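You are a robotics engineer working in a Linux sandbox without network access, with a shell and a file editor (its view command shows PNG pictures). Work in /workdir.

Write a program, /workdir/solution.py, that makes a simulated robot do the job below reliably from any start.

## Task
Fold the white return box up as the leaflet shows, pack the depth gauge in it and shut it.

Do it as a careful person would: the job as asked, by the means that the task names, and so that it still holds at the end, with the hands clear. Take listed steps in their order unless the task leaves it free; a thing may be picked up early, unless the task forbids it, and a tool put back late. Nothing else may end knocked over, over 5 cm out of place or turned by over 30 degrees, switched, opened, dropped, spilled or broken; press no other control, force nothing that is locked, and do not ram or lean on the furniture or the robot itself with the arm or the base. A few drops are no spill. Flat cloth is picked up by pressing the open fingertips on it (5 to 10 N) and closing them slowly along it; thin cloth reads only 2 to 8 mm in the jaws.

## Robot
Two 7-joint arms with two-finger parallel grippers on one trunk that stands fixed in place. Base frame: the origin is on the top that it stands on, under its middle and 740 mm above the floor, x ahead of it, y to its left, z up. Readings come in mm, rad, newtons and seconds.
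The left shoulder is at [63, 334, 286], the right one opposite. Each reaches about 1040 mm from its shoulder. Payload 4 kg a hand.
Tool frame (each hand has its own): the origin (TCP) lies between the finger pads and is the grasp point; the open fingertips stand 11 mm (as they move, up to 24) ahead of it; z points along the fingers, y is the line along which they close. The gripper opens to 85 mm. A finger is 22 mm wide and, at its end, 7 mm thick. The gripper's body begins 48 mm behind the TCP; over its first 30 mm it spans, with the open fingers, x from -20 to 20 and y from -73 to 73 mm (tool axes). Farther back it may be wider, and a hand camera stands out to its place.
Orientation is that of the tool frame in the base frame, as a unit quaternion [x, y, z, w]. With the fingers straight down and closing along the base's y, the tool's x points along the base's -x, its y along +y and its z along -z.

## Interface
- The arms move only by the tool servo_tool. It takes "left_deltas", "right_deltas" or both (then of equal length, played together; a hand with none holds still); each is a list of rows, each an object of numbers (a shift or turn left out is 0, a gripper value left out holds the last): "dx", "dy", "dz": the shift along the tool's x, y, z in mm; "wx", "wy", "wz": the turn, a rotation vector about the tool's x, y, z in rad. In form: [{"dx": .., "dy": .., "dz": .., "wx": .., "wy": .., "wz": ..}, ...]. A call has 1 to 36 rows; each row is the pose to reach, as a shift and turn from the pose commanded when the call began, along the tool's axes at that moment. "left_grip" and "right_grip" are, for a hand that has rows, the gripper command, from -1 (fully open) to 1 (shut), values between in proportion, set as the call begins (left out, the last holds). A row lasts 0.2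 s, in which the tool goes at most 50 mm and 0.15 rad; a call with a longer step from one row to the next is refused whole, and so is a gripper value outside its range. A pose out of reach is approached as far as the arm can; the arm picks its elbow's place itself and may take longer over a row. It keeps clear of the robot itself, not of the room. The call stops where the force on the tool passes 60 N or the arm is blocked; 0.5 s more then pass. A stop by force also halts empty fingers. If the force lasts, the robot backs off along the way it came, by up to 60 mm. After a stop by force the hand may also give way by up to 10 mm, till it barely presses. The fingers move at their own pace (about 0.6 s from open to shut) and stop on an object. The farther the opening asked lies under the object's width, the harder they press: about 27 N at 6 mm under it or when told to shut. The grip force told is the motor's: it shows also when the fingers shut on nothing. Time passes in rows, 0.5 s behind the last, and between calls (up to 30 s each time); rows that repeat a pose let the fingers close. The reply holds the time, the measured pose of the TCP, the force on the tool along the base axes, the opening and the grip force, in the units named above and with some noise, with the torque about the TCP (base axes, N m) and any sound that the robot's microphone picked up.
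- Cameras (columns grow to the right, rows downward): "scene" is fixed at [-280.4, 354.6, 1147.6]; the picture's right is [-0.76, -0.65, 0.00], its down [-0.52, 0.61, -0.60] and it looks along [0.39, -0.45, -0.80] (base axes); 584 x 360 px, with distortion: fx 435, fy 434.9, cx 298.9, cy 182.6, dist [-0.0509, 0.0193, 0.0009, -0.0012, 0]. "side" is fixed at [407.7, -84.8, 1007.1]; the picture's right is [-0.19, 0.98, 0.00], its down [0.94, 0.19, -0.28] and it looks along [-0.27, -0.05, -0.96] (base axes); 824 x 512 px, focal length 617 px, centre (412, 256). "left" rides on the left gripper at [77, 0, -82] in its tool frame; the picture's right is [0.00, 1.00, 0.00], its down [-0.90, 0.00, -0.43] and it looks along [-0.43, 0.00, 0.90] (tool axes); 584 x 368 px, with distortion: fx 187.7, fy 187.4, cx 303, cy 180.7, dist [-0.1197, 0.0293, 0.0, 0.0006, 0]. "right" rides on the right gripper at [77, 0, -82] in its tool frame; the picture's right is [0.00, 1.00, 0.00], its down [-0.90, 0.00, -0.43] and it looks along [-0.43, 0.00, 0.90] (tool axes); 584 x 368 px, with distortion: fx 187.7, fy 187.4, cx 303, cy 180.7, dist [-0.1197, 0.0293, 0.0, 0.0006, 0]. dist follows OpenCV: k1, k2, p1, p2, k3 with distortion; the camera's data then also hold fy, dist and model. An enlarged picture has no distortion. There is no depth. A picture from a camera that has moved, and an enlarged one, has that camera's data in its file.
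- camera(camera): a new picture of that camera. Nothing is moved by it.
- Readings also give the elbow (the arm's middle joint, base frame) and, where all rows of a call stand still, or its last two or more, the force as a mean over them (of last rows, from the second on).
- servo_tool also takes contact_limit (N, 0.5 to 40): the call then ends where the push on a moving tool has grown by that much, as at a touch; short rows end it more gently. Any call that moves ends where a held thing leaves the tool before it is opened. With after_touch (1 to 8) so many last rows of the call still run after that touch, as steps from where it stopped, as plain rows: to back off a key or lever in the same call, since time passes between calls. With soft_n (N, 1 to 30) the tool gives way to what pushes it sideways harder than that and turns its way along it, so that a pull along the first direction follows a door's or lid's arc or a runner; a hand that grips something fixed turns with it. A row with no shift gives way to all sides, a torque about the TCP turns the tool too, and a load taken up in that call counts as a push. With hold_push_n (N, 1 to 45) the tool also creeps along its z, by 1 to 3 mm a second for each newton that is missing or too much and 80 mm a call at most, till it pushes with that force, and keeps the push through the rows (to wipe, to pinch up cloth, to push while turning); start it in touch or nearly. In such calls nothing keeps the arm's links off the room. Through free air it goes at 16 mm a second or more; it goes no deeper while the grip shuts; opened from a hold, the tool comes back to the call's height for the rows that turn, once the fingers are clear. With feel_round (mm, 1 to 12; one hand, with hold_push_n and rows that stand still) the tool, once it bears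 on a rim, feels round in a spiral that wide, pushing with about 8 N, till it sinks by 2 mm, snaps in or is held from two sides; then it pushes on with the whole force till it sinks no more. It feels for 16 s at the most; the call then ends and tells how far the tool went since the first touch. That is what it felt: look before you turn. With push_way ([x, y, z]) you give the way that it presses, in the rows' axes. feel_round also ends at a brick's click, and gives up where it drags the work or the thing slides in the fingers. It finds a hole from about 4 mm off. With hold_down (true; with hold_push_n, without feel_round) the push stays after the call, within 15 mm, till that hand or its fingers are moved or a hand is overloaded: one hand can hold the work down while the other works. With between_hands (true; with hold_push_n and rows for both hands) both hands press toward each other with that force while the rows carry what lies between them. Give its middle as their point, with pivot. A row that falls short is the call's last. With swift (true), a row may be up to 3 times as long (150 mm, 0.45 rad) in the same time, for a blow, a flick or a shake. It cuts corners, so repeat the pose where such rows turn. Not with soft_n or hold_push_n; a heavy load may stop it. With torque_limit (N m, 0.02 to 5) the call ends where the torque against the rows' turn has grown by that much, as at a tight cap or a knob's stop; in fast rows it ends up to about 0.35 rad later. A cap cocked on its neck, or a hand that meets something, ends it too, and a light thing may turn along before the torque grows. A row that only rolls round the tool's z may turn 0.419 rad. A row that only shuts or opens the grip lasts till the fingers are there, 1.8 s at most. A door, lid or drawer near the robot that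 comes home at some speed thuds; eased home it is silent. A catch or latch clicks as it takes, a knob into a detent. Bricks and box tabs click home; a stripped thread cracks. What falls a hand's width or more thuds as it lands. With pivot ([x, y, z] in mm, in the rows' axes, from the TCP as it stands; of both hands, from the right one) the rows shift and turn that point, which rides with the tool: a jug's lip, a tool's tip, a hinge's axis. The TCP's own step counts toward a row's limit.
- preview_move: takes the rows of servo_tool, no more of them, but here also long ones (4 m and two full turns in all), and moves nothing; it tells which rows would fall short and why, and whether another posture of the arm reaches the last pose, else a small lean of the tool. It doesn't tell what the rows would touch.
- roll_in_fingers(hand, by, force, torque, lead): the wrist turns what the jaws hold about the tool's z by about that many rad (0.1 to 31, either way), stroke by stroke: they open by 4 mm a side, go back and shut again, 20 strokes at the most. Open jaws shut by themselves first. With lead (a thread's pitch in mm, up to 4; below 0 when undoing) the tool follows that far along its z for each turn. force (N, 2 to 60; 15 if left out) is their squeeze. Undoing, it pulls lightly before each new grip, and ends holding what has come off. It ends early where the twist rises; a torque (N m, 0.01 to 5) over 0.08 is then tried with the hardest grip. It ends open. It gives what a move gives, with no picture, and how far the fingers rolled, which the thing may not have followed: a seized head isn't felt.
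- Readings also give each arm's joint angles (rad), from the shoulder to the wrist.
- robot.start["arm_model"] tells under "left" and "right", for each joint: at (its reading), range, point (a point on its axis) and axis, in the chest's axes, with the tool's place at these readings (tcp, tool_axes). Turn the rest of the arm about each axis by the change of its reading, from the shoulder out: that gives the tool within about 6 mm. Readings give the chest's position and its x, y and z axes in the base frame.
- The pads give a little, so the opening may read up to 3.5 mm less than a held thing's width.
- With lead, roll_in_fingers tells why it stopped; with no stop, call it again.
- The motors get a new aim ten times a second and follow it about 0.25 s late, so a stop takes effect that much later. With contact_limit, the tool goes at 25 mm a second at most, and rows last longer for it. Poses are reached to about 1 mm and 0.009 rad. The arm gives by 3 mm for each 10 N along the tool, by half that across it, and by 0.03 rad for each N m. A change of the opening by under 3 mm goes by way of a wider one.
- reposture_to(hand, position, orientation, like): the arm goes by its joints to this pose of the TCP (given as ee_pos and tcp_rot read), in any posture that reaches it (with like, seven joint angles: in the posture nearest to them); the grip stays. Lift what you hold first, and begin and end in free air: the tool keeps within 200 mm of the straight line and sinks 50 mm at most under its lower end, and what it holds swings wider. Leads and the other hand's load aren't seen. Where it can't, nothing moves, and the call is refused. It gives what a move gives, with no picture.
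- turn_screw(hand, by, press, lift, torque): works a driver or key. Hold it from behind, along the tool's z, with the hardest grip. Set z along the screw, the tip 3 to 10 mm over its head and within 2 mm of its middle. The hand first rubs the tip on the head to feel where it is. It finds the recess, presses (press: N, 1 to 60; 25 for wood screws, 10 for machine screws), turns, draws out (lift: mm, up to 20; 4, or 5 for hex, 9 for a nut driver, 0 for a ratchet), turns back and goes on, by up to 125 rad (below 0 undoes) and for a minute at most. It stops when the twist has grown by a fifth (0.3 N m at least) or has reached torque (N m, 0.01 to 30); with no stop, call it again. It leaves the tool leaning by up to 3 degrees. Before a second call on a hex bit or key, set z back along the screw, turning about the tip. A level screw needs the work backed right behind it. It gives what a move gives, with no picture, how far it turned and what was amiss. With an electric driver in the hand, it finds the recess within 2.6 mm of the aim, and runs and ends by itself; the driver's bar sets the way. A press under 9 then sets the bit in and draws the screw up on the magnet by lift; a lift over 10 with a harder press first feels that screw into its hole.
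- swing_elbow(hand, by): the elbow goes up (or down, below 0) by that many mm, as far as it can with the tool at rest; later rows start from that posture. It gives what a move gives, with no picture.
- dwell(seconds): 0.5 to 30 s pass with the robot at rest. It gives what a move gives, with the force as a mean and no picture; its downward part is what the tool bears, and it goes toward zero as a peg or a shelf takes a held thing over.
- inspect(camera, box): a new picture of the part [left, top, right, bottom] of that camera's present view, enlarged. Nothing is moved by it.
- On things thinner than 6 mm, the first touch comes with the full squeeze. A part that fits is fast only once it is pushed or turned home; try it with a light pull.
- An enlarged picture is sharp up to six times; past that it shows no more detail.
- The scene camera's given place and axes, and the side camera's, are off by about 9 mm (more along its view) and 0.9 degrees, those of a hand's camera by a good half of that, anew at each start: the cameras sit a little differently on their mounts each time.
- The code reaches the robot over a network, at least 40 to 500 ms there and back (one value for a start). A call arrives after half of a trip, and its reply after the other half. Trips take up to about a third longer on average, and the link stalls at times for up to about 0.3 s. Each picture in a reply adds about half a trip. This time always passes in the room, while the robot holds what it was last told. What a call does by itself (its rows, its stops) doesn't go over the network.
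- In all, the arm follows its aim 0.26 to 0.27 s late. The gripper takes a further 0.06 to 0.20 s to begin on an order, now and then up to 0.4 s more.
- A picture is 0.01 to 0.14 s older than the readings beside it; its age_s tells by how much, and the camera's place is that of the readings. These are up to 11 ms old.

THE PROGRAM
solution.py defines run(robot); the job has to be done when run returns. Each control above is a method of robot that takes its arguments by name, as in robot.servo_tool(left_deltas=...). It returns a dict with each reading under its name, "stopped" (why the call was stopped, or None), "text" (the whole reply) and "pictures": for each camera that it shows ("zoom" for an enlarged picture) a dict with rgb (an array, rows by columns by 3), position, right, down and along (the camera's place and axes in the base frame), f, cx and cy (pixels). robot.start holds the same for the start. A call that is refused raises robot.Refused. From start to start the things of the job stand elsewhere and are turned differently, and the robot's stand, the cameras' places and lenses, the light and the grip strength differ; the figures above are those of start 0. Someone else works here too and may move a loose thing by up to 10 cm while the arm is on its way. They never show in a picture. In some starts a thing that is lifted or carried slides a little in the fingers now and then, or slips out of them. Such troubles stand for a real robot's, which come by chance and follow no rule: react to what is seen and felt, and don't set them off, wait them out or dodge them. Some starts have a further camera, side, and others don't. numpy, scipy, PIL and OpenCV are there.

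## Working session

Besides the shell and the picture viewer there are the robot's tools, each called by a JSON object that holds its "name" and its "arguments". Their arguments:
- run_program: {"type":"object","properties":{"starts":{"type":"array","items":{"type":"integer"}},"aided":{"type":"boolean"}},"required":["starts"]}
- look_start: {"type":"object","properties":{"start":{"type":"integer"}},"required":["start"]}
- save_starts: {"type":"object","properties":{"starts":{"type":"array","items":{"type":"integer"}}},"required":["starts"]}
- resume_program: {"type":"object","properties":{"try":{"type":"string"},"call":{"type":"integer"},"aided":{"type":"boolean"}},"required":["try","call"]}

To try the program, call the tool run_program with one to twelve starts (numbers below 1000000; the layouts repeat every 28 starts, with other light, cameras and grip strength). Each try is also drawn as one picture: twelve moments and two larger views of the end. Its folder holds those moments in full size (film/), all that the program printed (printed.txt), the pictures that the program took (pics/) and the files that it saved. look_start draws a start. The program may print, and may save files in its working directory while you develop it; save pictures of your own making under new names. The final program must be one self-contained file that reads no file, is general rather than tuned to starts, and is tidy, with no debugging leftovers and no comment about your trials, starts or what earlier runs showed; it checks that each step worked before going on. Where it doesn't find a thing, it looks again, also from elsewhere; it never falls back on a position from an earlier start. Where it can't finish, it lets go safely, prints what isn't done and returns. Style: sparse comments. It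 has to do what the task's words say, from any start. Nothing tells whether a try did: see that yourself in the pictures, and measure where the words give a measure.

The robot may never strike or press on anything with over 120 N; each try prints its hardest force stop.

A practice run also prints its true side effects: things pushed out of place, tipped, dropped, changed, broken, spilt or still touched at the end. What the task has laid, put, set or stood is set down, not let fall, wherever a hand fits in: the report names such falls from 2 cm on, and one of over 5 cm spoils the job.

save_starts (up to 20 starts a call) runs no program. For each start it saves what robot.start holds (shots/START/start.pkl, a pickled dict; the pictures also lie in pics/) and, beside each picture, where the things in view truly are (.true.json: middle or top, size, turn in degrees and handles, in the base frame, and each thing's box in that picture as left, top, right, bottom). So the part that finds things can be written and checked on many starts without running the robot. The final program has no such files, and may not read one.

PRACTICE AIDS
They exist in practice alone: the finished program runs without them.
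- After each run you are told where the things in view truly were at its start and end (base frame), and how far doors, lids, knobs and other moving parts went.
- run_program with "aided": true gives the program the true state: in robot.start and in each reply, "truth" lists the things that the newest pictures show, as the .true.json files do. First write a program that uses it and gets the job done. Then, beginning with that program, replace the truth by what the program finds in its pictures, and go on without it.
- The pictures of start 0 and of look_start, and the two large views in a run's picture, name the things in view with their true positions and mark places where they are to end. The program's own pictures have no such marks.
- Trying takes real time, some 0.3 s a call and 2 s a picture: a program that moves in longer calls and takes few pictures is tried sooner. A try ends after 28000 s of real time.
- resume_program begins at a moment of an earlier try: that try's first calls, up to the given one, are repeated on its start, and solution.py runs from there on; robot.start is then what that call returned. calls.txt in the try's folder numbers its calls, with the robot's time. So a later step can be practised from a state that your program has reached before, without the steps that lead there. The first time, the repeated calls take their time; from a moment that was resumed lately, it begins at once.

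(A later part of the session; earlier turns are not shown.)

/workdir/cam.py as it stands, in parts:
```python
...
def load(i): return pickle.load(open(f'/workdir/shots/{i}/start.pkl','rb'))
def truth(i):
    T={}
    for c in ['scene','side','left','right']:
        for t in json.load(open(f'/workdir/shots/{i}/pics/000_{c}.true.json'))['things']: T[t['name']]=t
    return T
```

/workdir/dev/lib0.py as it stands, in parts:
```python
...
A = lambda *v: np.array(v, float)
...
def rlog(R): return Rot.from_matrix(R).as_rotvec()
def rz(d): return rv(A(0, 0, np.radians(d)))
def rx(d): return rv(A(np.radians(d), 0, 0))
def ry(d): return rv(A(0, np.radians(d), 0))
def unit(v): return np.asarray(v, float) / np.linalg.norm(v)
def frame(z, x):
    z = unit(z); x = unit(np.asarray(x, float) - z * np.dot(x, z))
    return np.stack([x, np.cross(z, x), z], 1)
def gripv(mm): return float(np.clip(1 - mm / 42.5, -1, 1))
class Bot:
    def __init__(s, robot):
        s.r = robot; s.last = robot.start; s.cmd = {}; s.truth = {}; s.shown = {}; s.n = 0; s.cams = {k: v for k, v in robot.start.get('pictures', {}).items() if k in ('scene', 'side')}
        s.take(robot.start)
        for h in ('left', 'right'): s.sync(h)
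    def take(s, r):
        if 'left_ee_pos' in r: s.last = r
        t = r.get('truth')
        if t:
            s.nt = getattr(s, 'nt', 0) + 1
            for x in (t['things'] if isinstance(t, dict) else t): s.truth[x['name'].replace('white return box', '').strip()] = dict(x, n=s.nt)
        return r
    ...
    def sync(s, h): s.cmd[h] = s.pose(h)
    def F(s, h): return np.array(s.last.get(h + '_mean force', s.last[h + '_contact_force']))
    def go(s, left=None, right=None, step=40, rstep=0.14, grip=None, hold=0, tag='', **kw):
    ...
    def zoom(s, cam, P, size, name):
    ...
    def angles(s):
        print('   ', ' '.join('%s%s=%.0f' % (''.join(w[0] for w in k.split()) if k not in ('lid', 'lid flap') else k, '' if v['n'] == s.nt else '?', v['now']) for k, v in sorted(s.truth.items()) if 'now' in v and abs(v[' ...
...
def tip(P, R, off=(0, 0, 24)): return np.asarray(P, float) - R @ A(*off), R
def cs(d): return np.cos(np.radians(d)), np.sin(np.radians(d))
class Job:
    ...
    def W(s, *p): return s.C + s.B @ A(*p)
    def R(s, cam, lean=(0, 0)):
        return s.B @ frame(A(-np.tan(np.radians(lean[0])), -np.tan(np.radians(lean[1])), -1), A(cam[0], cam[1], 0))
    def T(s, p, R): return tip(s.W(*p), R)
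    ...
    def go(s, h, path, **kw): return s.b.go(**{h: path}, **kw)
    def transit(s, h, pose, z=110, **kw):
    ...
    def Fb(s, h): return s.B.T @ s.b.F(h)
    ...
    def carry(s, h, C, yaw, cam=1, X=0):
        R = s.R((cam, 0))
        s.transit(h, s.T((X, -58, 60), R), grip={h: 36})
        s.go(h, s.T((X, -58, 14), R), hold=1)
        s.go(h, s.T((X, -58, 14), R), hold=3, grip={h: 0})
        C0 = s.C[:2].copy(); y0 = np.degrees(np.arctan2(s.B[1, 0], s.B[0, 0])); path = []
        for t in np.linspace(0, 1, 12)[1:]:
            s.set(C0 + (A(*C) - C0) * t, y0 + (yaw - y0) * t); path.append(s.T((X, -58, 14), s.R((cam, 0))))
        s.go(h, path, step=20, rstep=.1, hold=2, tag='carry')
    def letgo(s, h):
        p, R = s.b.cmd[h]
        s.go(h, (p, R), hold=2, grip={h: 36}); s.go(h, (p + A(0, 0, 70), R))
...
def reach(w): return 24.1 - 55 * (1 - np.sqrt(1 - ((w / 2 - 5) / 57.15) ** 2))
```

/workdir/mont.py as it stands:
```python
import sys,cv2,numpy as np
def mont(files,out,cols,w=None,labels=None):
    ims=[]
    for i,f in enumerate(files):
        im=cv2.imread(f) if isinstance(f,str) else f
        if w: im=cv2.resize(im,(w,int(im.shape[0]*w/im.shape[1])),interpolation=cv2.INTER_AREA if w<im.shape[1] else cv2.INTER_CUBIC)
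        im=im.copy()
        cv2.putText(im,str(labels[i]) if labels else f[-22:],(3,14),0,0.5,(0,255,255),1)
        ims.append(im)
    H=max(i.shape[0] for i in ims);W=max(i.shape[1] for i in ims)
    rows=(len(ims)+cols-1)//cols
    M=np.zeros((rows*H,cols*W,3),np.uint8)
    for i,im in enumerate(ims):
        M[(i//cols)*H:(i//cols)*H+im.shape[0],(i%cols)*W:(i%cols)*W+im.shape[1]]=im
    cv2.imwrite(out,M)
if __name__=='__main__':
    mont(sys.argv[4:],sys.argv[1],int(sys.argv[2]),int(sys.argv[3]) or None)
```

View /workdir/v/a.png

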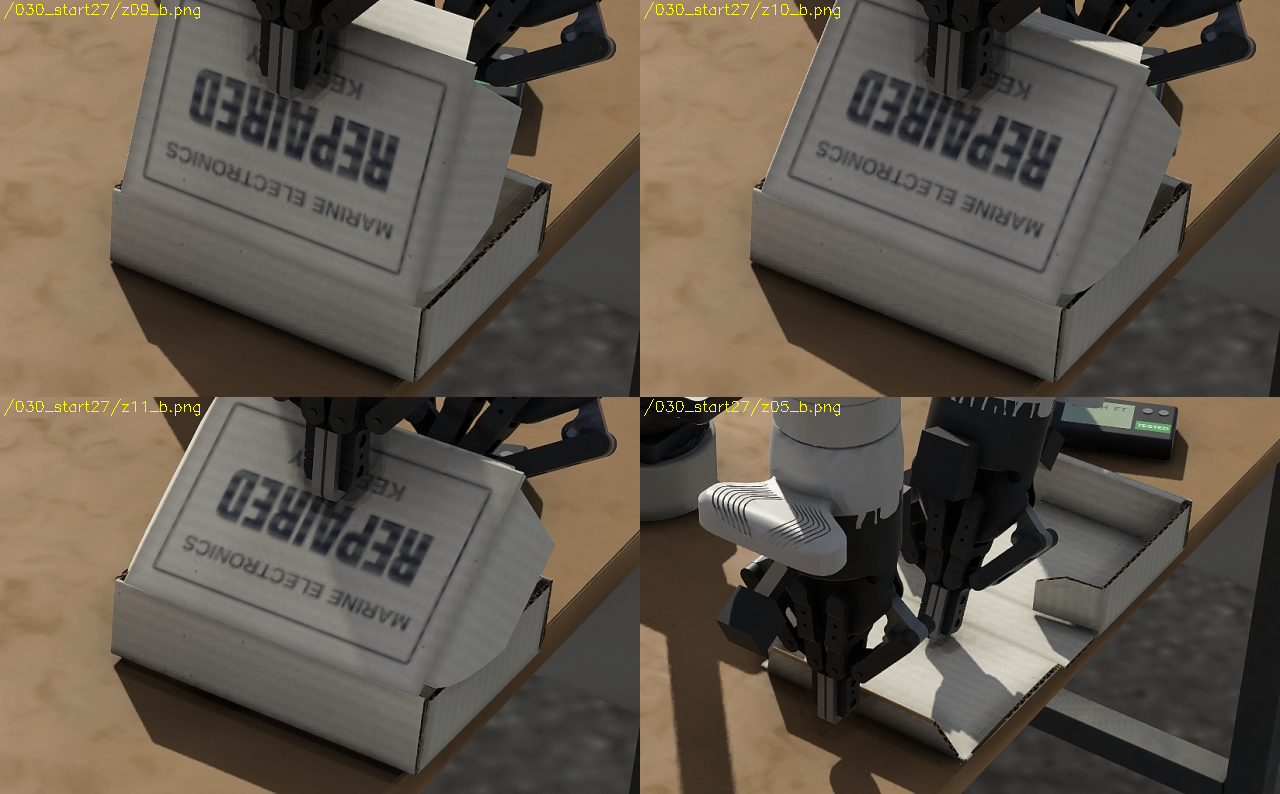

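```bash
cd /workdir; cat > dev/e18.py <<'E'
def run(robot):
    b = Bot(robot); j = Job(b, (275, 92), 180)
    def see(p=(0, 10, 50), c='side', z=330): j.see(c, p, z)
    h, g = 'right', 'left'; R = j.R((0, 1))
    j.go(h, (b.cmd[h][0] + A(0, -110, 0), b.cmd[h][1]), step=12, grip={h: 0}); j.go(h, (b.cmd[h][0] + A(0, -60, 30), b.cmd[h][1]))
    j.go(g, (b.cmd[g][0] + A(0, 20, 70), b.cmd[g][1]), hold=2); b.sync(g); b.sync(h); see()
    G = A(244, 254, 0); Rg = rz(22) @ frame(A(0, 0, -1), A(1, 0, 0))
    j.transit(g, (G + A(0, 0, 70), Rg), grip={g: 80})
    j.go(g, (G + A(0, 0, 22), Rg), hold=1)
    j.go(g, (G + A(0, 0, 22), Rg), hold=4, grip={g: 44}, tag='grip'); print(b.last['left_finger_force'])
    j.go(g, (G + A(0, 0, 80), Rg), hold=1, tag='lift')
    b.take(robot.dwell(seconds=5)); print('weight', np.round(b.F(g), 2).tolist())
    Rp = j.R((-1, 0))
    j.transit(g, (j.W(0, 0, 90), Rp)); j.go(g, (j.W(0, 0, 25.5), Rp), step=10, hold=2, tag='down')
    j.go(g, (j.W(0, 0, 25.5), Rp), hold=3, grip={g: 66}); j.go(g, (j.W(0, -10, 110), Rp), hold=1)
    b.take(robot.dwell(seconds=5)); print('empty', np.round(b.F(g), 2).tolist()); see()
    def Lp(X, s, d, bw, t):
        c, n = cs(bw + t)
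        return A(X, 61.5 + 39.5 * cs(bw)[0] + s * c - d * n, 1.5 + 39.5 * cs(bw)[1] + s * n + d * c)
    def V(bw, t, dep, s=80, off=0):
        lo = Lp(-77.2, s, dep - 1.5 - off, bw, t); up = Lp(-77.2 + np.sqrt(85 ** 2 - dep ** 2), s, -1.5 - off, bw, t)
        y = unit(up - lo); z = unit(A(0, 0, -1) + y * y[2]); x = np.cross(y, z)
        if x[1] < 0: x, y = -x, -y
        Rr = j.B @ np.stack([x, y, z], 1)
        return tip(j.W(*(lo + up) / 2), Rr, (-11, 0, reach(85)))
    Rg = j.R((0, -1), (-20, -33))
    j.transit(g, j.T((0, -66, 60), Rg), grip={g: 0})
    j.go(g, j.T((0, -66, 36), Rg), step=5, hold=2, tag='hold')
    P = lambda t, m=25, d=0: tip(j.W(-35, 61.5 + 153.7 * cs(t)[0] + d, 1.5 + 153.7 * cs(t)[1] - m), R, (-11, 0, reach(85)))
    j.transit(h, P(40, d=15), z=190, grip={h: 85})
    j.go(h, [P(t) for t in range(40, 91, 5)], step=10, hold=2, tag='up'); see()
    j.go(h, [V(88, t, 0) for t in (15, 25, 37)], step=6, hold=2, tag='lid37'); see()
    j.go(g, j.T((0, -75, 70), Rg), hold=1); see()
    Rw = j.R((1, 0), (15, 0))
    Wp = lambda bw, t, X=77.2: tip(j.W(*Lp(X, 80, 19, bw, t)), Rw, (-11, 0, 24))
    j.go(g, [j.T((130, -75, 110), j.R((1, -1), (0, -20))), Wp(88, 37, 125)], hold=1, tag='round'); b.sync(g)
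    b.go(left=Wp(88, 37), right=V(88, 37, 21), step=6, hold=2, tag='tuck'); see()
    for ts in ((42, 48), (54, 60), (66, 70)):
        b.go(left=[Wp(88, t) for t in ts], right=[V(88, t, 21) for t in ts], step=4, hold=2, tag='lid%d' % ts[-1]); see()
        if j.Fb(h)[2] > 10: return
    b.go(left=Wp(88, 70, 110), right=V(88, 70, 0), step=6, hold=2, tag='untuck'); see()
    j.go(g, [j.T((125, -60, 80), j.R((1, -1), (0, -20))), j.T((60, -110, 70), Rg), j.T((0, -90, 53), Rg)], hold=1, tag='round'); b.sync(g)
    j.go(g, j.T((0, -56, 53), Rg), step=4, hold=2, tag='tuck'); see()
    j.go(h, [V(88, t, 0) for t in (75, 80)], step=4, hold=2, tag='lid80'); see()
    if j.Fb(h)[2] > 14: return
    j.go(g, j.T((0, -90, 56), Rg), step=5, hold=2, tag='away'); see()
    for t in (86, 92, 96):
        j.go(h, V(90, t, -6), step=4, hold=3, tag='lid%d' % t); see()
    for t in (90, 80, 60):
        j.go(h, V(90, t, -6), step=4, hold=3); b.take(robot.dwell(seconds=5)); print(t, np.round(b.F(h), 2).tolist(), end=''); see()
    b.take(robot.dwell(seconds=20)); see()
E
cat dev/lib0.py dev/e18.py > solution.py
```

```text
(no output)
```

{"name": "resume_program", "arguments": {"try": "030_start27", "call": 189, "aided": true}}

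```text
start 27: the program ran to its end; ended at 522 s after 63 calls; force stops 0; side effects: none; picture: runs/033_start27/film.png
truly, at the start (base frame, mm): white return box middle [241.0, -110.0, 2.0], turned 81.0 degrees; depth gauge middle [244.0, 254.0, 10.0], turned 22.0 degrees; white return box inside top [240.0, -110.0, 3.0], turned 81.0 degrees; white return box inner wall middle [366.0, -131.0, 2.0], turned to -0.0 degrees (shut 90.0, open 0.0); white return box wall top middle [344.0, -127.0, 2.0], turned to -0.0 degrees (shut 90.0, open 0.0); white return box left front ear middle [306.0, -223.0, 2.0], turned to -0.0 degrees (shut 90.0, open 0.0); white return box front wall middle [321.0, -123.0, 2.0], turned to -0.0 degrees (shut 90.0, open 0.0); white return box right front ear middle [339.0, -24.0, 2.0], turned to -0.0 degrees (shut 90.0, open 0.0); white return box left side middle [225.0, -210.0, 2.0], turned to 0.0 degrees (shut 90.0, open 0.0); white return box right side middle [257.0, -10.0, 2.0], turned to 0.0 degrees (shut 90.0, open 0.0)
truly, at the end (base frame, mm): white return box middle [345.0, 440.0, 2.0], turned 159.0 degrees; depth gauge middle [245.0, 332.0, 10.0], turned -4.0 degrees; white return box inside top [344.0, 439.0, 3.0], turned 159.0 degrees; white return box right back ear middle [268.0, 405.0, 21.0], turned to 84.5 degrees (shut 90.0, open 0.0); white return box right lid wing middle [224.0, 361.0, 82.0], turned to 58.8 degrees (shut 90.0, open 0.0); white return box right side middle [269.0, 469.0, 21.0], turned to 89.2 degrees (shut 90.0, open 0.0); white return box back wall middle [318.0, 369.0, 14.0], turned to 41.1 degrees (shut 90.0, open 0.0); white return box lid middle [300.0, 323.0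, 72.0], turned to 11.5 degrees (shut 90.0, open 0.0); white return box left lid wing middle [382.0, 301.0, 82.0], turned to 61.6 degrees (shut 90.0, open 0.0); white return box wall top middle [366.0, 495.0, 41.0], turned to 85.6 degrees (shut 90.0, open 0.0); white return box left back ear middle [379.0, 362.0, 21.0], turned to 83.8 degrees (shut 90.0, open 0.0); white return box inner wall middle [365.0, 491.0, 22.0], turned to 93.3 degrees (shut 90.0, open 0.0); white return box lid flap middle [291.0, 297.0, 131.0], turned to 63.6 degrees (shut 90.0, open 0.0); white return box front wall middle [367.0, 498.0, 21.0], turned to 89.2 degrees (shut 90.0, open 0.0); white return box left side middle [422.0, 411.0, 21.0], turned to 88.5 degrees (shut 90.0, open 0.0); white return box left front ear middle [420.0, 474.0, 22.0], turned to 89.5 degrees (shut 90.0, open 0.0)
truly, parts that move: white return box inner wall turns from 90 (shut) to 0 (open) degrees: -0 at the start, -0 to 96.7 on the way, 93.3 at the end; white return box wall top turns from 90 (shut) to 0 (open) degrees: -0 at the start, -0 to 85.6 on the way, 85.6 at the end; white return box left front ear turns from 90 (shut) to 0 (open) degrees: -0 at the start, -0 to 89.5 on the way, 89.5 at the end; white return box front wall turns from 90 (shut) to 0 (open) degrees: -0 at the start, -0 to 89.6 on the way, 89.2 at the end; white return box right front ear turns from 90 (shut) to 0 (open) degrees: -0 at the start, -0 to 89.5 on the way, 89.5 at the end; white return box left side turns from 90 (shut) to 0 (open) degrees: 0 at the start, 0 to 88.6 on the way, 88.5 at the end; white return box right side turns from 90 (shut) to 0 (open) degrees: 0 at the start, 0 to 89.5 on the way, 89.2 at the end; white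 return box back wall turns from 90 (shut) to 0 (open) degrees: 1 at the start, -0.2 to 90.7 on the way, 41.1 at the end
-174.0 1
TEXT ['left hand out of reach, approached as far as the arm can: row 3 (row 3: joint 4 at its end (1 is at the shoulder); short by 29.0 mm and 0.14 rad)']
round   t=432.3 | l err[104.7  45.3 -11. ] 79.0d F[0.1 0.5 0.1] o0.0  
TEXT ['left hand out of reach, approached as far as the arm can: row 1 (row 1: joint 4 at its end (1 is at the shoulder); short by 5.0 mm and 0.087 rad)']
tuck    t=433.1 | l err[ 57.5  40.6 -10.8] 79.0d F[ 1.2 -0.1  0.7] o0.0 | r err[  0.1 -85.    7.2] 17.5d F[-0.6 -0.4  0.3] o85.1  
     [263.0, 176.0, 3.0] -173.0 1
lid48   t=435.6 | l err[ 68.6  29.5 -14.9] 79.0d F[-0.3 -0.2 -0.4] o0.0 | r err[  6.  -85.    7.3] 17.2d F[ 0.3 -0.4  0.5] o85.1  
    bw=70 [263.0, 182.0, 2.0] -172.0 0
lid60   t=438.1 | l err[ 76.   17.  -17.2] 79.0d F[ 0.   0.4 -0.1] o0.0 | r err[ 12.1 -84.1   7.7] 17.4d F[ 0.4 -0.2  0.5] o85.1  
    bw=75 lid=18 [265.0, 187.0, 2.0] -172.0 0
lid70   t=440.2 | l err[ 79.    5.  -19.7] 79.0d F[0.2 0.  0. ] o0.0 | r err[ 16.5 -84.8   8.5] 17.4d F[-0.  -0.1 -0. ] o85.1  
     [267.0, 200.0, 2.0] -171.0 0
untuck  t=442.5 | l err[107.3  29.  -27.3] 79.0d F[0.  0.1 0.2] o0.0 | r err[ 17.4 -84.5   8. ] 17.6d F[-0.1  0.   0.4] o85.1  
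    bw=71 [262.0, 223.0, 2.0] -175.0 0
round   t=446.4 | l err[ 133.3 -188.6  -43.8] 79.0d F[ 1.2 -0.8 -0.9] o0.0  
tuck    t=458.4 | l err[-0.2 -0.1 -0.8] 0.1d F[0.2 0.5 0.5] o0.0  
    bw=46 lbe=85 lid=12 lid flap=64 rbe=85 rlw=59 [336.0, 295.0, 11.0] 122.0 12
lid80   t=464.1 | r err[  34.  -102.7   17.5] 17.6d F[0.3 0.  0.3] o85.1  
     [294.0, 371.0, 21.0] -165.0 5
away    t=470.9 | l err[ -3.2 -56.5  -1.4] 0.4d F[ 0.3 -0.2  0.2] o0.0  
    bw=43 [350.0, 421.0, 2.0] 158.0 0
TEXT ['right hand out of reach, approached as far as the arm can: row 1 (row 1: the arm would meet the other arm; short by 4.0 mm and 0.017 rad)']
lid86   t=475.0 | r err[  27.2 -209.3   26.1] 41.2d F[ 0.4 -0.7  0.5] o85.1  
    bw=41 [345.0, 440.0, 2.0] 160.0 0
TEXT ['right hand out of reach, approached as far as the arm can: row 1 (row 1: the arm would meet the other arm; short by 3.0 mm and 0.0 rad)']
lid92   t=475.9 | r err[  31.7 -230.1   34.4] 43.5d F[ 0.1 -0.5  0. ] o85.1  
     [345.0, 440.0, 2.0] 160.0 0
lid96   t=478.2 | r err[  31.9 -229.3   34.6] 43.8d F[ 0.4 -0.2  0.3] o85.1  
     [345.0, 440.0, 2.0] 159.0 0
90 [0.02, 0.09, 0.04]     [345.0, 440.0, 2.0] 159.0 0
80 [-0.04, 0.04, 0.02]     [345.0, 440.0, 2.0] 159.0 0
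60 [0.0, 0.1, 0.07]     [345.0, 440.0, 2.0] 159.0 0
     [345.0, 440.0, 2.0] 159.0 0
```

```bash
cd /workdir; head -24 runs/033_start27/printed.txt | cut -c1-260; python3 mont.py v/a.png 3 440 runs/033_start27/z0[1-6]_b.png
```

```text
    bw?=33 fw=89 iw=94 lbe=82 lfe=90 llw=62 ls=89 lid flap=70 rbe=83 rfe=90 rlw=65 rs=89 wt=85 [273.0, 92.0, 2.0] -179.0 0
TEXT ['left hand out of reach, approached as far as the arm can: row 14 (row 14: joint 4 at its end (1 is at the shoulder); short by 35.0 mm and 0.0 rad)']
transit t=384.5 | l err[ 1.   1.  34.8] 0.2d F[ 1.1  0.2 -0.3] o80.2  
TEXT ['left hand out of reach, approached as far as the arm can: row 1 (row 1: joint 4 at its end (1 is at the shoulder); short by 24.0 mm and 0.0 rad)']
        t=385.9 | l err[ 1.   0.5 79.8] 0.3d F[ 0.3 -0.4 -0.3] o80.2  
grip    t=387.8 | l err[ 1.   0.5 79.8] 0.3d F[ 0.  -0.1 -0.2] o44.4  
0.0
lift    t=389.2 | l err[ 1.2  1.4 78.1] 0.3d F[ 0.2  0.2 -0.2] o44.4  
weight [0.08, -0.07, 0.01]
down    t=402.3 | l err[ 1.1 -0.5 -0.8] 0.3d F[ 0.1 -0.2  0.9] o44.4  
empty [0.0, -0.07, 0.04]
     [273.0, 92.0, 2.0] -179.0 0
hold    t=418.3 | l err[ 0.6 -0.1  3.9] 0.6d F[ 1.4  0.2 10.1] o0.0  
    bw=84 lbe=89 lid=8 rbe=89 [273.0, 94.0, 2.0] -179.0 0
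lid37   t=429.4 | r err[-1.2 -0.2  1.8] 0.2d F[ 0.3 -1.4  1. ] o85.1  
    bw=91 lid=32 [273.0, 94.0, 2.0] -179.0 0
    bw=66 lbe=87 lid=16 rbe=87 [265.0, 171.0, 3.0] -174.0 1
TEXT ['left hand out of reach, approached as far as the arm can: row 3 (row 3: joint 4 at its end (1 is at the shoulder); short by 29.0 mm and 0.14 rad)']
round   t=432.3 | l err[104.7  45.3 -11. ] 79.0d F[0.1 0.5 0.1] o0.0  
TEXT ['left hand out of reach, approached as far as the arm can: row 1 (row 1: joint 4 at its end (1 is at the shoulder); short by 5.0 mm and 0.087 rad)']
tuck    t=433.1 | l err[ 57.5  40.6 -10.8] 79.0d F[ 1.2 -0.1  0.7] o0.0 | r err[  0.1 -85.    7.2] 17.5d F[-0.6 -0.4  0.3] o85.1  
     [263.0, 176.0, 3.0] -173.0 1
lid48   t=435.6 | l err[ 68.6  29.5 -14.9] 79.0d F[-0.3 -0.2 -0.4] o0.0 | r err[  6.  -85.    7.3] 17.2d F[ 0.3 -0.4  0.5] o85.1  
    bw=70 [263.0, 182.0, 2.0] -172.0 0
```

View /workdir/v/a.png

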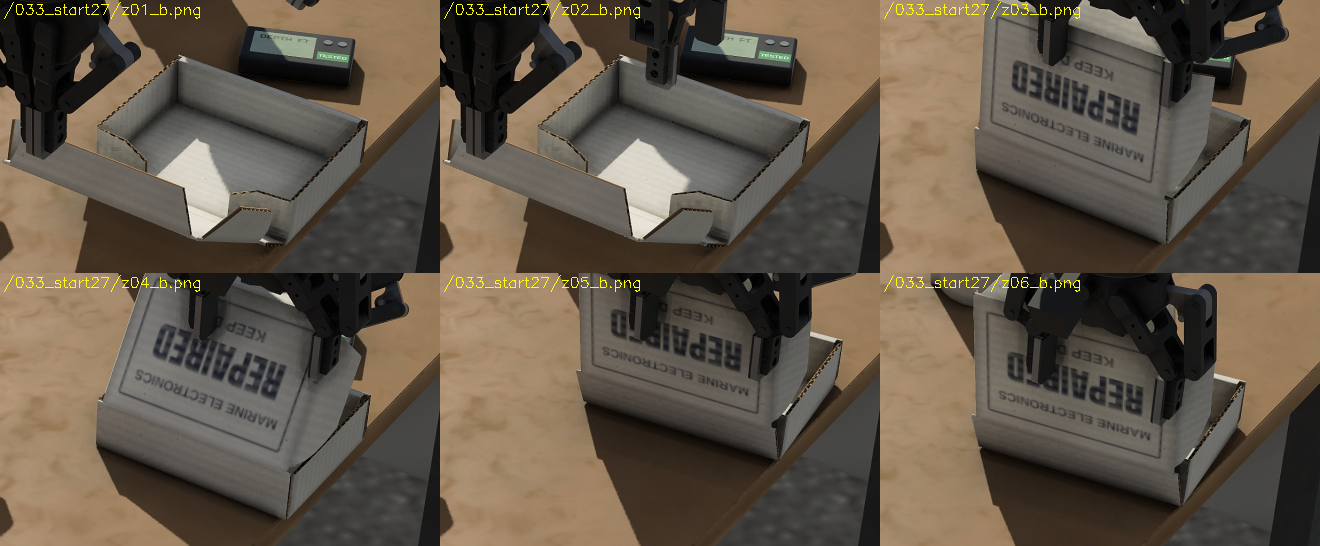

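```bash
cd /workdir; python3 - <<'E'
s=open('dev/e18.py').read()
a=s.index("    G = A(244"); b=s.index("    def Lp")
s=s[:a]+'''    j.transit(g, (A(250, 560, 250), frame(A(0, 0, -1), A(0, 1, 0))), z=200)
    G = A(244, 254, 0); Rg = rz(22) @ frame(A(0, 0, -1), A(1, 0, 0))
    j.transit(h, (G + A(0, 0, 70), Rg), grip={h: 80}, z=190)
    j.go(h, (G + A(0, 0, 22), Rg), hold=1)
    j.go(h, (G + A(0, 0, 22), Rg), hold=4, grip={h: 44}, tag='grip'); print(b.last['right_finger_force'])
    j.go(h, (G + A(0, 0, 80), Rg), hold=1, tag='lift')
    b.take(robot.dwell(seconds=5)); print('weight', np.round(b.F(h), 2).tolist())
    Rp = j.R((-1, 0))
    j.transit(h, (j.W(0, 0, 90), Rp)); j.go(h, (j.W(0, 0, 25.5), Rp), step=10, hold=2, tag='down')
    j.go(h, (j.W(0, 0, 25.5), Rp), hold=3, grip={h: 66}); j.go(h, (j.W(0, -10, 110), Rp), hold=1)
    b.take(robot.dwell(seconds=5)); print('empty', np.round(b.F(h), 2).tolist()); see()
    j.transit(h, (j.W(-35, 200, 190), R), z=190, grip={h: 85})
'''+s[b:]
s=s.replace("j.transit(g, j.T((0, -66, 60), Rg), grip={g: 0})","j.transit(g, (A(380, 300, 200), Rg), z=200); j.transit(g, j.T((0, -66, 60), Rg), grip={g: 0})")
s=s.replace("j.T((130, -75, 110), j.R((1, -1), (0, -20)))","j.T((20, -75, 160), j.R((1, -1), (-10, -10))), j.T((110, 0, 140), j.R((1, 0)))")
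s=s.replace("j.T((125, -60, 80), j.R((1, -1), (0, -20))), j.T((60, -110, 70), Rg)","j.T((110, -20, 110), j.R((1, 0))), j.T((50, -70, 130), j.R((1, -1), (-10, -15)))")
s=s.replace("    b.go(left=Wp(88, 37), right","    if np.linalg.norm(j.C[:2] - (274, 93)) > 15: return\n    b.go(left=Wp(88, 37), right")
open('dev/e18.py','w').write(s)
E
cat dev/lib0.py dev/e18.py > solution.py; python3 - <<'E'
import pickle
s=pickle.load(open('/workdir/shots/27/start.pkl','rb'))
import pprint; pprint.pprint(s['arm_model'],width=200,compact=True)
E
```

```text
{'left': {'at': [-0.67841, 0.52988, -1.25419, 1.57987, 0.50894, 1.40342, 2.51956],
          'axis': [[0.0, 0.0, -1.0], [-0.6276, 0.7785, 0.0], [0.3935, 0.3172, 0.8629], [0.4431, 0.757, -0.4803], [0.8019, -0.5742, -0.1652], [0.5822, 0.8131, 0.0002], [0.0013, -0.0006, -1.0]],
          'point': [[60.0, 330.0, -128.3], [56.6, 334.2, 0.0], [135.4, 405.9, 181.6], [215.4, 467.8, 366.2], [379.7, 343.3, 334.8], [464.5, 282.3, 317.3], [464.6, 282.1, 149.8]],
          'range': [[-3.05433, 3.05433], [-2.19911, 2.19911], [-3.05433, 3.05433], [0.03491, 2.53073], [-3.05433, 3.05433], [-2.04204, 2.04204], [-3.05433, 3.05433]],
          'slides': [False, False, False, False, False, False, False],
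          'tcp': [464.8, 282.0, 7.8],
          'tool_axes': [[-1.0, -0.0005, -0.0013], [-0.0005, 1.0, -0.0006], [0.0013, -0.0006, -1.0]]},
 'right': {'at': [-0.31154, 0.5311, -0.95679, 1.41232, 0.43214, 1.41825, 2.49757],
           'axis': [[0.0, 0.0, 1.0], [0.3065, 0.9519, 0.0], [-0.4821, 0.1552, -0.8623], [-0.4942, 0.7645, 0.4139], [-0.7905, -0.5934, 0.152], [-0.6003, 0.7998, 0.0001], [0.0001, 0.0, 1.0]],
           'point': [[60.0, -330.0, -128.3], [58.4, -335.1, 0.0], [157.8, -373.8, 181.4], [256.1, -401.6, 365.5], [417.7, -273.1, 336.4], [501.3, -210.1, 320.3], [501.2, -209.9, 152.9]],
           'range': [[-3.05433, 3.05433], [-2.19911, 2.19911], [-3.05433, 3.05433], [0.03491, 2.53073], [-3.05433, 3.05433], [-2.04204, 2.04204], [-3.05433, 3.05433]],
           'slides': [False, False, False, False, False, False, False],
           'tcp': [501.2, -209.9, 10.8],
           'tool_axes': [[-1.0, 0.0002, 0.0001], [0.0002, 1.0, 0.0], [-0.0001, 0.0, -1.0]]}}
```

{"name": "resume_program", "arguments": {"try": "030_start27", "call": 189, "aided": true}}

```text
start 27: the program ran to its end; ended at 520 s after 64 calls; force stops 0; side effects: return box lid is still touched; picture: runs/034_start27/film.png
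truly, at the start (base frame, mm): white return box middle [241.0, -110.0, 2.0], turned 81.0 degrees; depth gauge middle [244.0, 254.0, 10.0], turned 22.0 degrees; white return box inside top [240.0, -110.0, 3.0], turned 81.0 degrees; white return box inner wall middle [366.0, -131.0, 2.0], turned to -0.0 degrees (shut 90.0, open 0.0); white return box wall top middle [344.0, -127.0, 2.0], turned to -0.0 degrees (shut 90.0, open 0.0); white return box left front ear middle [306.0, -223.0, 2.0], turned to -0.0 degrees (shut 90.0, open 0.0); white return box front wall middle [321.0, -123.0, 2.0], turned to -0.0 degrees (shut 90.0, open 0.0); white return box right front ear middle [339.0, -24.0, 2.0], turned to -0.0 degrees (shut 90.0, open 0.0); white return box left side middle [225.0, -210.0, 2.0], turned to 0.0 degrees (shut 90.0, open 0.0); white return box right side middle [257.0, -10.0, 2.0], turned to 0.0 degrees (shut 90.0, open 0.0)
truly, at the end (base frame, mm): white return box middle [196.0, 468.0, 2.0], turned -168.0 degrees; depth gauge middle [198.0, 458.0, 13.0], turned 11.0 degrees; white return box lid middle [210.0, 400.0, 96.0], turned to 17.4 degrees (shut 90.0, open 0.0); white return box left lid wing middle [289.0, 430.0, 98.0], turned to 62.5 degrees (shut 90.0, open 0.0); white return box lid flap middle [206.0, 417.0, 157.0], turned to 69.6 degrees (shut 90.0, open 0.0); white return box left back ear middle [266.0, 422.0, 21.0], turned to 88.1 degrees (shut 90.0, open 0.0); white return box back wall middle [209.0, 403.0, 21.0], turned to 75.2 degrees (shut 90.0, open 0.0); white return box left side middle [276.0, 485.0, 21.0], turned to 88.6 degrees (shut 90.0, open 0.0); white return box right lid wing middle [126.0, 396.0, 98.0],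 turned to 64.7 degrees (shut 90.0, open 0.0); white return box right back ear middle [150.0, 398.0, 21.0], turned to 88.2 degrees (shut 90.0, open 0.0); white return box wall top middle [184.0, 525.0, 41.0], turned to 85.9 degrees (shut 90.0, open 0.0); white return box left front ear middle [240.0, 537.0, 22.0], turned to 89.5 degrees (shut 90.0, open 0.0); white return box inner wall middle [185.0, 521.0, 22.0], turned to 93.1 degrees (shut 90.0, open 0.0); white return box right side middle [116.0, 451.0, 21.0], turned to 89.1 degrees (shut 90.0, open 0.0); white return box front wall middle [183.0, 528.0, 21.0], turned to 89.2 degrees (shut 90.0, open 0.0); leaflet middle [-208.0, -156.0, 133.0], turned 84.0 degrees
truly, parts that move: white return box inner wall turns from 90 (shut) to 0 (open) degrees: -0 at the start, -0 to 93.6 on the way, 93.1 at the end; white return box wall top turns from 90 (shut) to 0 (open) degrees: -0 at the start, -0 to 85.9 on the way, 85.9 at the end; white return box left front ear turns from 90 (shut) to 0 (open) degrees: -0 at the start, -0 to 91 on the way, 89.5 at the end; white return box front wall turns from 90 (shut) to 0 (open) degrees: -0 at the start, -0 to 90.6 on the way, 89.2 at the end; white return box right front ear turns from 90 (shut) to 0 (open) degrees: -0 at the start, -0 to 90 on the way, 90 at the end; white return box left side turns from 90 (shut) to 0 (open) degrees: 0 at the start, 0 to 88.7 on the way, 88.6 at the end; white return box right side turns from 90 (shut) to 0 (open) degrees: 0 at the start, 0 to 89.2 on the way, 89.1 at the end; white return box lid flap turns from 90 (shut) to 0 (open) degrees: 69.6 at the start, 69.4 to 74 on the way, 69.6 at the end
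4 at its end (1 is at the shoulder); short by 4.0 mm and 0.0 rad)']
lid60   t=446.3 | l err[ -0.8 -24.8  23.8] 0.3d F[-2.4  0.  -0.5] o0.0 | r err[  7.5 -30.9  20. ] 4.6d F[ 2.7 -1.1  2.4] o85.3  
    lid=27 rlw=84 [256.0, 140.0, 2.0] -169.0 0
TEXT ['left hand out of reach, approached as far as the arm can: row 1 (row 1: joint 4 at its end (1 is at the shoulder); short by 3.0 mm and 0.0 rad)']
lid70   t=447.2 | l err[  1.5 -30.7  37.6] 0.2d F[-2.2  0.4  0.6] o0.0 | r err[ 10.1 -38.5  31.5] 5.1d F[ 2.7 -1.4  2.6] o85.3  
    llw=70 lid=29 [256.0, 140.0, 2.0] -169.0 0
untuck  t=449.5 | l err[  1.3 -31.   37.7] 0.3d F[-0.4 -0.4 -0.1] o0.0 | r err[  9.  -37.9  30.6] 4.6d F[ 0.  -0.5  0.5] o85.3  
    bw=83 llw=63 lid=20 rlw=65 [251.0, 166.0, 2.0] -171.0 0
TEXT ["left hand out of reach, approached as far as the arm can: row 3 (row 3: the arm would meet the robot's body; short by 21.0 mm and 0.087 rad)"]
round   t=451.3 | l err[-105.3 -139.8   81.4] 95.0d F[ 0.4 -0.4  0.8] o0.0  
TEXT ['left hand out of reach, approached as far as the arm can: row 1 (row 1: joint 4 at its end (1 is at the shoulder); short by 4.0 mm and 0.035 rad)']
tuck    t=453.6 | l err[-101.9  -97.5   74.2] 87.4d F[-0.9  0.1  0.1] o0.0  
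     [251.0, 166.0, 2.0] -171.0 0
lid80   t=456.7 | r err[ 10.4 -37.4  30. ] 4.8d F[ 0.4 -0.7  0.3] o85.3  
    bw=75 lid=18 [246.0, 216.0, 2.0] -172.0 0
away    t=461.2 | l err[-167.9 -186.2  108.7] 87.4d F[0.1 0.  0.2] o0.0  
     [246.0, 216.0, 2.0] -172.0 0
lid86   t=465.4 | r err[ 12.8 -36.9  30.3] 4.9d F[ 0.5 -0.3  0.2] o85.3  
     [238.0, 269.0, 2.0] -171.0 0
lid92   t=469.5 | r err[ 14.  -37.2  31.6] 4.9d F[-0.2 -0.1 -0.1] o85.3  
     [229.0, 321.0, 2.0] -170.0 0
lid96   t=473.6 | r err[ 15.  -36.   31.2] 4.7d F[-0.1 -0.5  0.6] o85.3  
    bw=78 lid flap=74 [220.0, 371.0, 2.0] -170.0 0
90 [0.03, -0.45, 0.07]    lid flap=70 [208.0, 421.0, 2.0] -168.0 0
TEXT ['right hand out of reach, approached as far as the arm can: row 14 (row 14: joint 4 at its end (1 is at the shoulder); short by 6.0 mm and 0.0 rad)']
        t=486.5 | r err[ 15.6 -41.9  29.9] 5.1d F[ 0.2 -1.   0.9] o85.3  
80 [0.27, -0.43, 0.06]    bw=75 [196.0, 468.0, 2.0] -168.0 0
TEXT ['right hand out of reach, approached as far as the arm can: row 2 (row 2: joint 4 at its end (1 is at the shoulder); short by 5.0 mm and 0.0 rad)']
        t=493.2 | r err[ 23.8 -77.1   6.6] 5.6d F[-0.1 -0.3  0. ] o85.3  
60 [0.03, -0.29, 0.06]     [196.0, 468.0, 2.0] -168.0 0
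     [196.0, 468.0, 2.0] -168.0 0
```

```bash
cd /workdir; head -24 runs/034_start27/printed.txt | cut -c1-200; python3 mont.py v/a.png 3 440 runs/034_start27/z0[2-7]_b.png
```

```text
    bw?=33 fw=89 iw=94 lbe=82 lfe=90 llw=62 ls=89 lid flap=70 rbe=83 rfe=90 rlw=65 rs=89 wt=85 [273.0, 92.0, 2.0] -179.0 0
grip    t=391.4 | r err[0.5 0.3 1. ] 0.2d F[ 0.1 -0.2  0.2] o52.0  
21.2
lift    t=392.5 | r err[ 1.9 -0.4  0.6] 0.1d F[-0.1 -0.2 -1. ] o52.0  
weight [-0.02, -0.01, -0.96]
down    t=403.5 | r err[ 0.8 -0.5  1. ] 0.5d F[-0.3 -0.  -1.4] o52.0  
empty [-0.04, 0.04, -0.09]
     [273.0, 92.0, 2.0] -179.0 0
hold    t=424.0 | l err[ 0.7 -0.1  3.6] 0.5d F[-1.3  0.8 10.7] o0.0  
    bw=84 lbe=89 lid=8 rbe=89 [274.0, 95.0, 2.0] -179.0 0
lid37   t=435.1 | r err[-0.9 -2.  -0.7] 0.3d F[ 0.3 -1.1  1.1] o85.3  
    bw=91 lid=32 [274.0, 95.0, 2.0] -179.0 0
    lid=25 [273.0, 106.0, 2.0] 180.0 0
round   t=441.2 | l err[1.6 1.9 1. ] 0.4d F[ 0.9 -0.2  1. ] o0.0  
TEXT ["left hand out of reach, approached as far as the arm can: row 7 (row 7: the arm would meet the robot's body; short by 6.0 mm and 0.0 rad)"]
tuck    t=443.2 | l err[-12.1  -1.4  -0.2] 0.3d F[-0.7  0.9 -0.3] o0.0 | r err[-0.8 -3.6  0.7] 1.7d F[1.6 0.  1.2] o85.3  
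    bw=88 llw=65 lid=22 rlw=80 [265.0, 125.0, 2.0] -174.0 0
TEXT ['left hand out of reach, approached as far as the arm can: row 6 (row 6: joint 4 at its end (1 is at the shoulder); short by 3.0 mm and 0.0 rad)']
lid48   t=445.1 | l err[ -8.9 -12.2   8.3] 0.2d F[-0.4  0.3  0. ] o0.0 | r err[  1.6 -15.6   7.7] 2.7d F[ 1.7 -0.7  0.9] o85.3  
    bw=91 llw=67 lid=25 rlw=82 [258.0, 136.0, 2.0] -170.0 0
TEXT ['left hand out of reach, approached as far as the arm can: row 2 (row 2: joint 4 at its end (1 is at the shoulder); short by 4.0 mm and 0.0 rad)']
lid60   t=446.3 | l err[ -0.8 -24.8  23.8] 0.3d F[-2.4  0.  -0.5] o0.0 | r err[  7.5 -30.9  20. ] 4.6d F[ 2.7 -1.1  2.4] o85.3  
    lid=27 rlw=84 [256.0, 140.0, 2.0] -169.0 0
TEXT ['left hand out of reach, approached as far as the arm can: row 1 (row 1: joint 4 at its end (1 is at the shoulder); short by 3.0 mm and 0.0 rad)']
```

View /workdir/v/a.png

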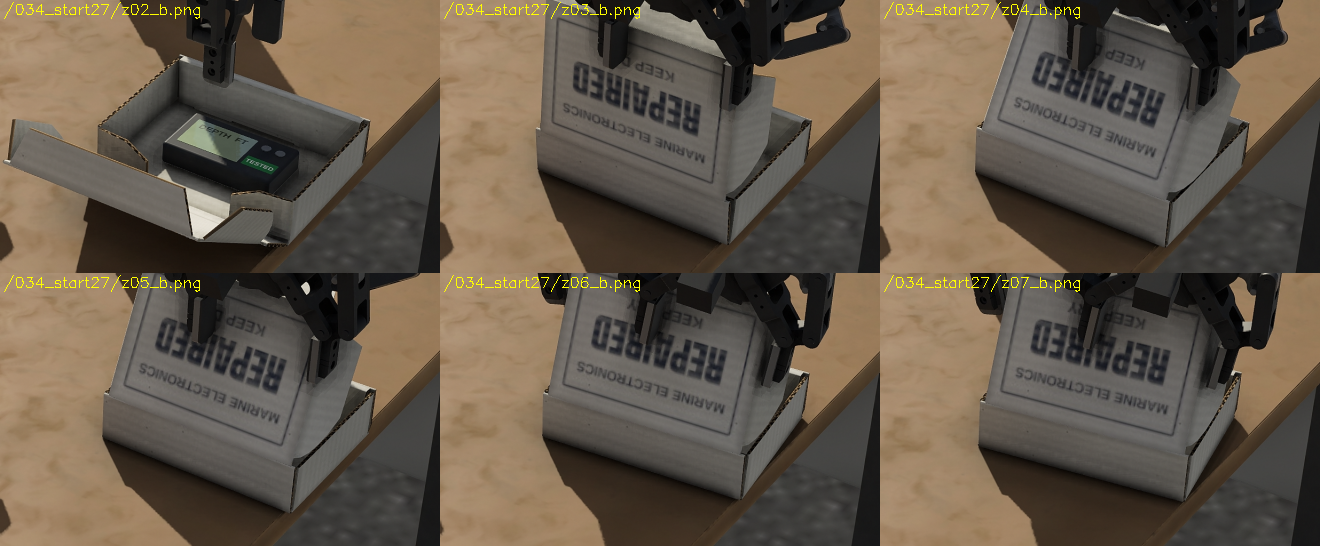

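```bash
cd /workdir; grep -n " 43[0-9]\.\| 429" runs/034_start27/calls.txt; cat > dev/e19.py <<'E'
def run(robot):
    b = Bot(robot); j = Job(b, (274, 95), 181)
    def see(p=(0, 10, 50), c='side', z=330):
        b.zoom(c, j.W(*p), z, 'b'); b.angles()
    h, g = 'right', 'left'
    def Lp(X, s, d, bw, t):
        c, n = cs(bw + t)
        return A(X, 61.5 + 39.5 * cs(bw)[0] + s * c - d * n, 1.5 + 39.5 * cs(bw)[1] + s * n + d * c)
    def V(bw, t, dep, s=80, off=0):
        lo = Lp(-77.2, s, dep - 1.5 - off, bw, t); up = Lp(-77.2 + np.sqrt(85 ** 2 - dep ** 2), s, -1.5 - off, bw, t)
        y = unit(up - lo); z = unit(A(0, 0, -1) + y * y[2]); x = np.cross(y, z)
        if x[1] < 0: x, y = -x, -y
        Rr = j.B @ np.stack([x, y, z], 1)
        return tip(j.W(*(lo + up) / 2), Rr, (-11, 0, reach(85)))
    j.go(h, [V(91, t, 0) for t in (38, 44)], step=6, hold=2, tag='lid44', grip={h: 85}); see()
    j.go(h, [V(91, t, 0) for t in (30, 15, 0)] + [V(75, 0, 0, 90), V(50, 0, 0, 110)], step=10, hold=2, tag='back'); see()
    j.transit(h, (A(300, -300, 200), b.cmd[h][1]), z=200)
    j.go(g, (b.cmd[g][0] + A(10, 10, 50), b.cmd[g][1]), hold=1); b.sync(g)
    j.see('side'); j.carry(g, (290, -30), 105, cam=-1); j.letgo(g); j.see('side')
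    Rw = j.R((1, 0), (12, 0))
    Wp = lambda bw, t, X=77.2: tip(j.W(*Lp(X, 80, 14, bw, t)), Rw, (-11, 0, 24))
    j.transit(g, Wp(84, 40, 125), grip={g: 0}, z=150)
    R = j.R((0, 1))
    P = lambda t, m=25, d=0: tip(j.W(-35, 61.5 + 153.7 * cs(t)[0] + d, 1.5 + 153.7 * cs(t)[1] - m), R, (-11, 0, reach(85)))
    j.transit(h, P(58, d=10), z=200)
    j.go(h, [P(t) for t in range(60, 91, 5)], step=10, hold=2, tag='up'); see()
    j.go(h, [V(80, 28, 0), V(84, 40, 0)], step=6, hold=2, tag='lid40'); see()
    j.go(g, Wp(84, 40, 93), hold=1)
    b.go(left=Wp(84, 40), right=V(84, 40, 21), step=4, hold=2, tag='tuck'); see()
    if np.linalg.norm(A(*b.truth['']['centre'][:2]) - j.C[:2]) > 15: return
    for ts in ((45, 50), (56, 62), (68, 74)):
        b.go(left=[Wp(86, t) for t in ts], right=[V(86, t, 21) for t in ts], step=4, hold=2, tag='lid%d' % ts[-1]); see()
        if j.Fb(h)[2] > 10: return
    b.go(left=Wp(86, 74, 110), right=V(86, 74, 0), step=6, hold=2, tag='untuck'); see()
    for t in (70, 64, 74):
        j.go(h, V(86, t, 0), step=3, hold=2); b.take(robot.dwell(seconds=4)); print(t, np.round(b.F(h), 2).tolist(), end=''); see()
E
cat dev/lib0.py dev/e19.py > solution.py
```

```text
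212:212 432.0 s servo_tool
213:213 432.0 s inspect
214:214 435.1 s servo_tool
215:215 435.1 s inspect
216:216 436.2 s servo_tool
217:217 436.2 s inspect
```

{"name": "resume_program", "arguments": {"try": "034_start27", "call": 215, "aided": true}}

```text
start 27: the program ran to its end; ended at 480 s after 27 calls; force stops 0; side effects: return box front is still touched; return box inner is still touched; picture: runs/035_start27/film.png
truly, at the start (base frame, mm): white return box middle [241.0, -110.0, 2.0], turned 81.0 degrees; depth gauge middle [244.0, 254.0, 10.0], turned 22.0 degrees; white return box inside top [240.0, -110.0, 3.0], turned 81.0 degrees; white return box inner wall middle [366.0, -131.0, 2.0], turned to -0.0 degrees (shut 90.0, open 0.0); white return box wall top middle [344.0, -127.0, 2.0], turned to -0.0 degrees (shut 90.0, open 0.0); white return box left front ear middle [306.0, -223.0, 2.0], turned to -0.0 degrees (shut 90.0, open 0.0); white return box front wall middle [321.0, -123.0, 2.0], turned to -0.0 degrees (shut 90.0, open 0.0); white return box right front ear middle [339.0, -24.0, 2.0], turned to -0.0 degrees (shut 90.0, open 0.0); white return box left side middle [225.0, -210.0, 2.0], turned to 0.0 degrees (shut 90.0, open 0.0); white return box right side middle [257.0, -10.0, 2.0], turned to 0.0 degrees (shut 90.0, open 0.0)
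truly, at the end (base frame, mm): white return box middle [369.0, -31.0, 75.0], turned -180.0 degrees; depth gauge middle [374.0, -31.0, 85.0], turned 2.0 degrees; white return box inside top [370.0, -33.0, 76.0], turned -180.0 degrees; white return box wall top middle [376.0, 27.0, 114.0], turned to 94.0 degrees (shut 90.0, open 0.0); white return box front wall middle [373.0, 31.0, 95.0], turned to 89.4 degrees (shut 90.0, open 0.0); white return box inner wall middle [373.0, 24.0, 95.0], turned to 86.7 degrees (shut 90.0, open 0.0); white return box right lid wing middle [303.0, -139.0, 172.0], turned to 64.6 degrees (shut 90.0, open 0.0); white return box right front ear middle [316.0, 27.0, 105.0], turned to 89.5 degrees (shut 90.0, open 0.0); white return box left side middle [453.0, -31.0, 79.0], turned to 89.6 degrees (shut 90.0, open 0.0); white return box right side middle [293.0, -32.0, 109.0], turned to 89.6 degrees (shut 90.0, open 0.0); white return box right back ear middle [315.0, -91.0, 104.0], turned to 85.4 degrees (shut 90.0, open 0.0); white return box lid middle [384.0, -149.0, 149.0], turned to 18.0 degrees (shut 90.0, open 0.0); white return box lid flap middle [395.0, -166.0, 209.0], turned to 69.5 degrees (shut 90.0, open 0.0); white return box left back ear middle [432.0, -91.0, 83.0], turned to 85.4 degrees (shut 90.0, open 0.0); white return box back wall middle [372.0, -107.0, 87.0], turned to 43.5 degrees (shut 90.0, open 0.0); white return box left lid wing middle [467.0, -138.0, 142.0], turned to 62.4 degrees (shut 90.0, open 0.0)
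truly, parts that move: white return box inner wall turns from 90 (shut) to 0 (open) degrees: -0 at the start, -0 to 94.4 on the way, 86.7 at the end; white return box wall top turns from 90 (shut) to 0 (open) degrees: -0 at the start, -0 to 94.3 on the way, 94 at the end; white return box left front ear turns from 90 (shut) to 0 (open) degrees: -0 at the start, -0 to 91 on the way, 89.5 at the end; white return box front wall turns from 90 (shut) to 0 (open) degrees: -0 at the start, -0 to 90.6 on the way, 89.4 at the end; white return box right front ear turns from 90 (shut) to 0 (open) degrees: -0 at the start, -0 to 89.5 on the way, 89.5 at the end; white return box left side turns from 90 (shut) to 0 (open) degrees: 0 at the start, 0 to 89.6 on the way, 89.6 at the end; white return box right side turns from 90 (shut) to 0 (open) degrees: 0 at the start, 0 to 89.6 on the way, 89.6 at the end; white return box lid flap turns from 90 (shut) to 0 (open) degrees: 69.6 at the start, 69.5 to 69.6 on the way, 69.5 at the end
lid44   t=436.9 | r err[-0.1  0.9 -0.5] 0.3d F[ 0.9 -1.3  0.7] o85.2  
    bw=91 fw=91 iw=93 lbe=90 lfe=91 llw=62 ls=89 lid=45 lid flap=70 rbe=90 rlw=65 rs=89 wt=86 [274.0, 95.0, 2.0] -179.0 0
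back    t=441.9 | r err[-0.9  1.5 -0.5] 0.4d F[0.2 0.  0.2] o85.2  
    bw=48 lbe=85 lid=20 rbe=86 [274.0, 95.0, 2.0] -179.0 0
     [274.0, 94.0, 2.0] -180.0 0
TEXT ["left hand out of reach, approached as far as the arm can: row 1 (row 1: the arm would meet the robot's body; short by 6.0 mm and 0.087 rad)"]
carry   t=462.8 | l err[-60.2 -26.9  -1.1] 104.9d F[ 0.  -0.3  0.6] o9.6  
TEXT ["left hand out of reach, approached as far as the arm can: row 1 (row 1: the arm would meet the robot's body; short by 27.0 mm and 0.0 rad)"]
        t=465.2 | l err[-60.7 -26.3 -63.9] 104.9d F[ 0.6  0.5 -0.2] o36.6  
    bw=46 [286.0, 17.0, 2.0] 0.0 0
TEXT ['right hand out of reach, approached as far as the arm can: row 10 (row 10: the arm would meet the other arm; short by 21.0 mm and 0.14 rad)']
transit t=470.8 | r err[  31.6 -320.9   83. ] 120.0d F[-0.1 -0.1 -0.2] o85.2  
TEXT ['right hand out of reach, approached as far as the arm can: row 1 (row 1: the arm would meet the other arm; short by 6.0 mm and 0.0 rad)']
up      t=472.4 | r err[  31.6 -229.7   59.6] 120.0d F[ 0.3  1.  -0.7] o85.2  
    iw=86 wt=94 [296.0, 11.0, 1.0] -15.0 0
TEXT ['right hand out of reach, approached as far as the arm can: row 1 (row 1: the arm would meet the other arm; short by 5.0 mm and 0.0 rad)']
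lid40   t=473.3 | r err[  31.3 -190.3   81.9] 120.0d F[ 0.1 -0.9 -0.5] o85.2  
     [296.0, 11.0, 1.0] -15.0 0
tuck    t=480.2 | l err[ -3.1   1.  -15.2] 0.6d F[-0.3  0.3 -1.8] o9.2 | r err[  30.4 -172.    80.7] 119.9d F[-0.  -0.1 -0.2] o85.2  
    bw=44 lid=18 rfe=90 [369.0, -31.0, 75.0] -180.0 10
```

```bash
cd /workdir; tail -30 runs/035_start27/calls.txt | head -14; python3 - <<'E'
s=open('dev/lib0.py').read()
s=s.replace("path = []\n        for t in np.linspace(0, 1, 12)","path = []; yaw = y0 + (yaw - y0 + 180) % 360 - 180\n        for t in np.linspace(0, 1, 12)")
s=s.replace("        return r\n    def zoom","        if 'out of reach' in r['text']: raise SystemExit\n        return r\n    def zoom")
s=s.replace("raise SystemExit","raise Stop")
s=s.replace("class Bot:","class Stop(Exception): pass\ndef run(robot):\n    try: main(robot)\n    except Stop: print('STOP')\nclass Bot:")
open('dev/lib0.py','w').write(s)
s=open('dev/e19.py').read()
s=s.replace('def run(','def main(')
a=s.index("    j.go(h, [V(91, t, 0) for t in (38"); b=s.index("    j.see('side'); j.carry")
s=s[:a]+s[b:]
open('dev/e19.py','w').write(s)
E
cat dev/lib0.py dev/e19.py > solution.py
```

```text
213 431.9 s inspect
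214 435.0 s servo_tool
215 435.1 s inspect
216 436.9 s servo_tool
217 437.0 s camera
218 437.1 s inspect
219 441.9 s servo_tool
220 442.0 s inspect
221 445.3 s servo_tool
222 446.4 s servo_tool
223 446.5 s inspect
224 451.2 s servo_tool
225 452.4 s servo_tool
226 454.1 s servo_tool
```

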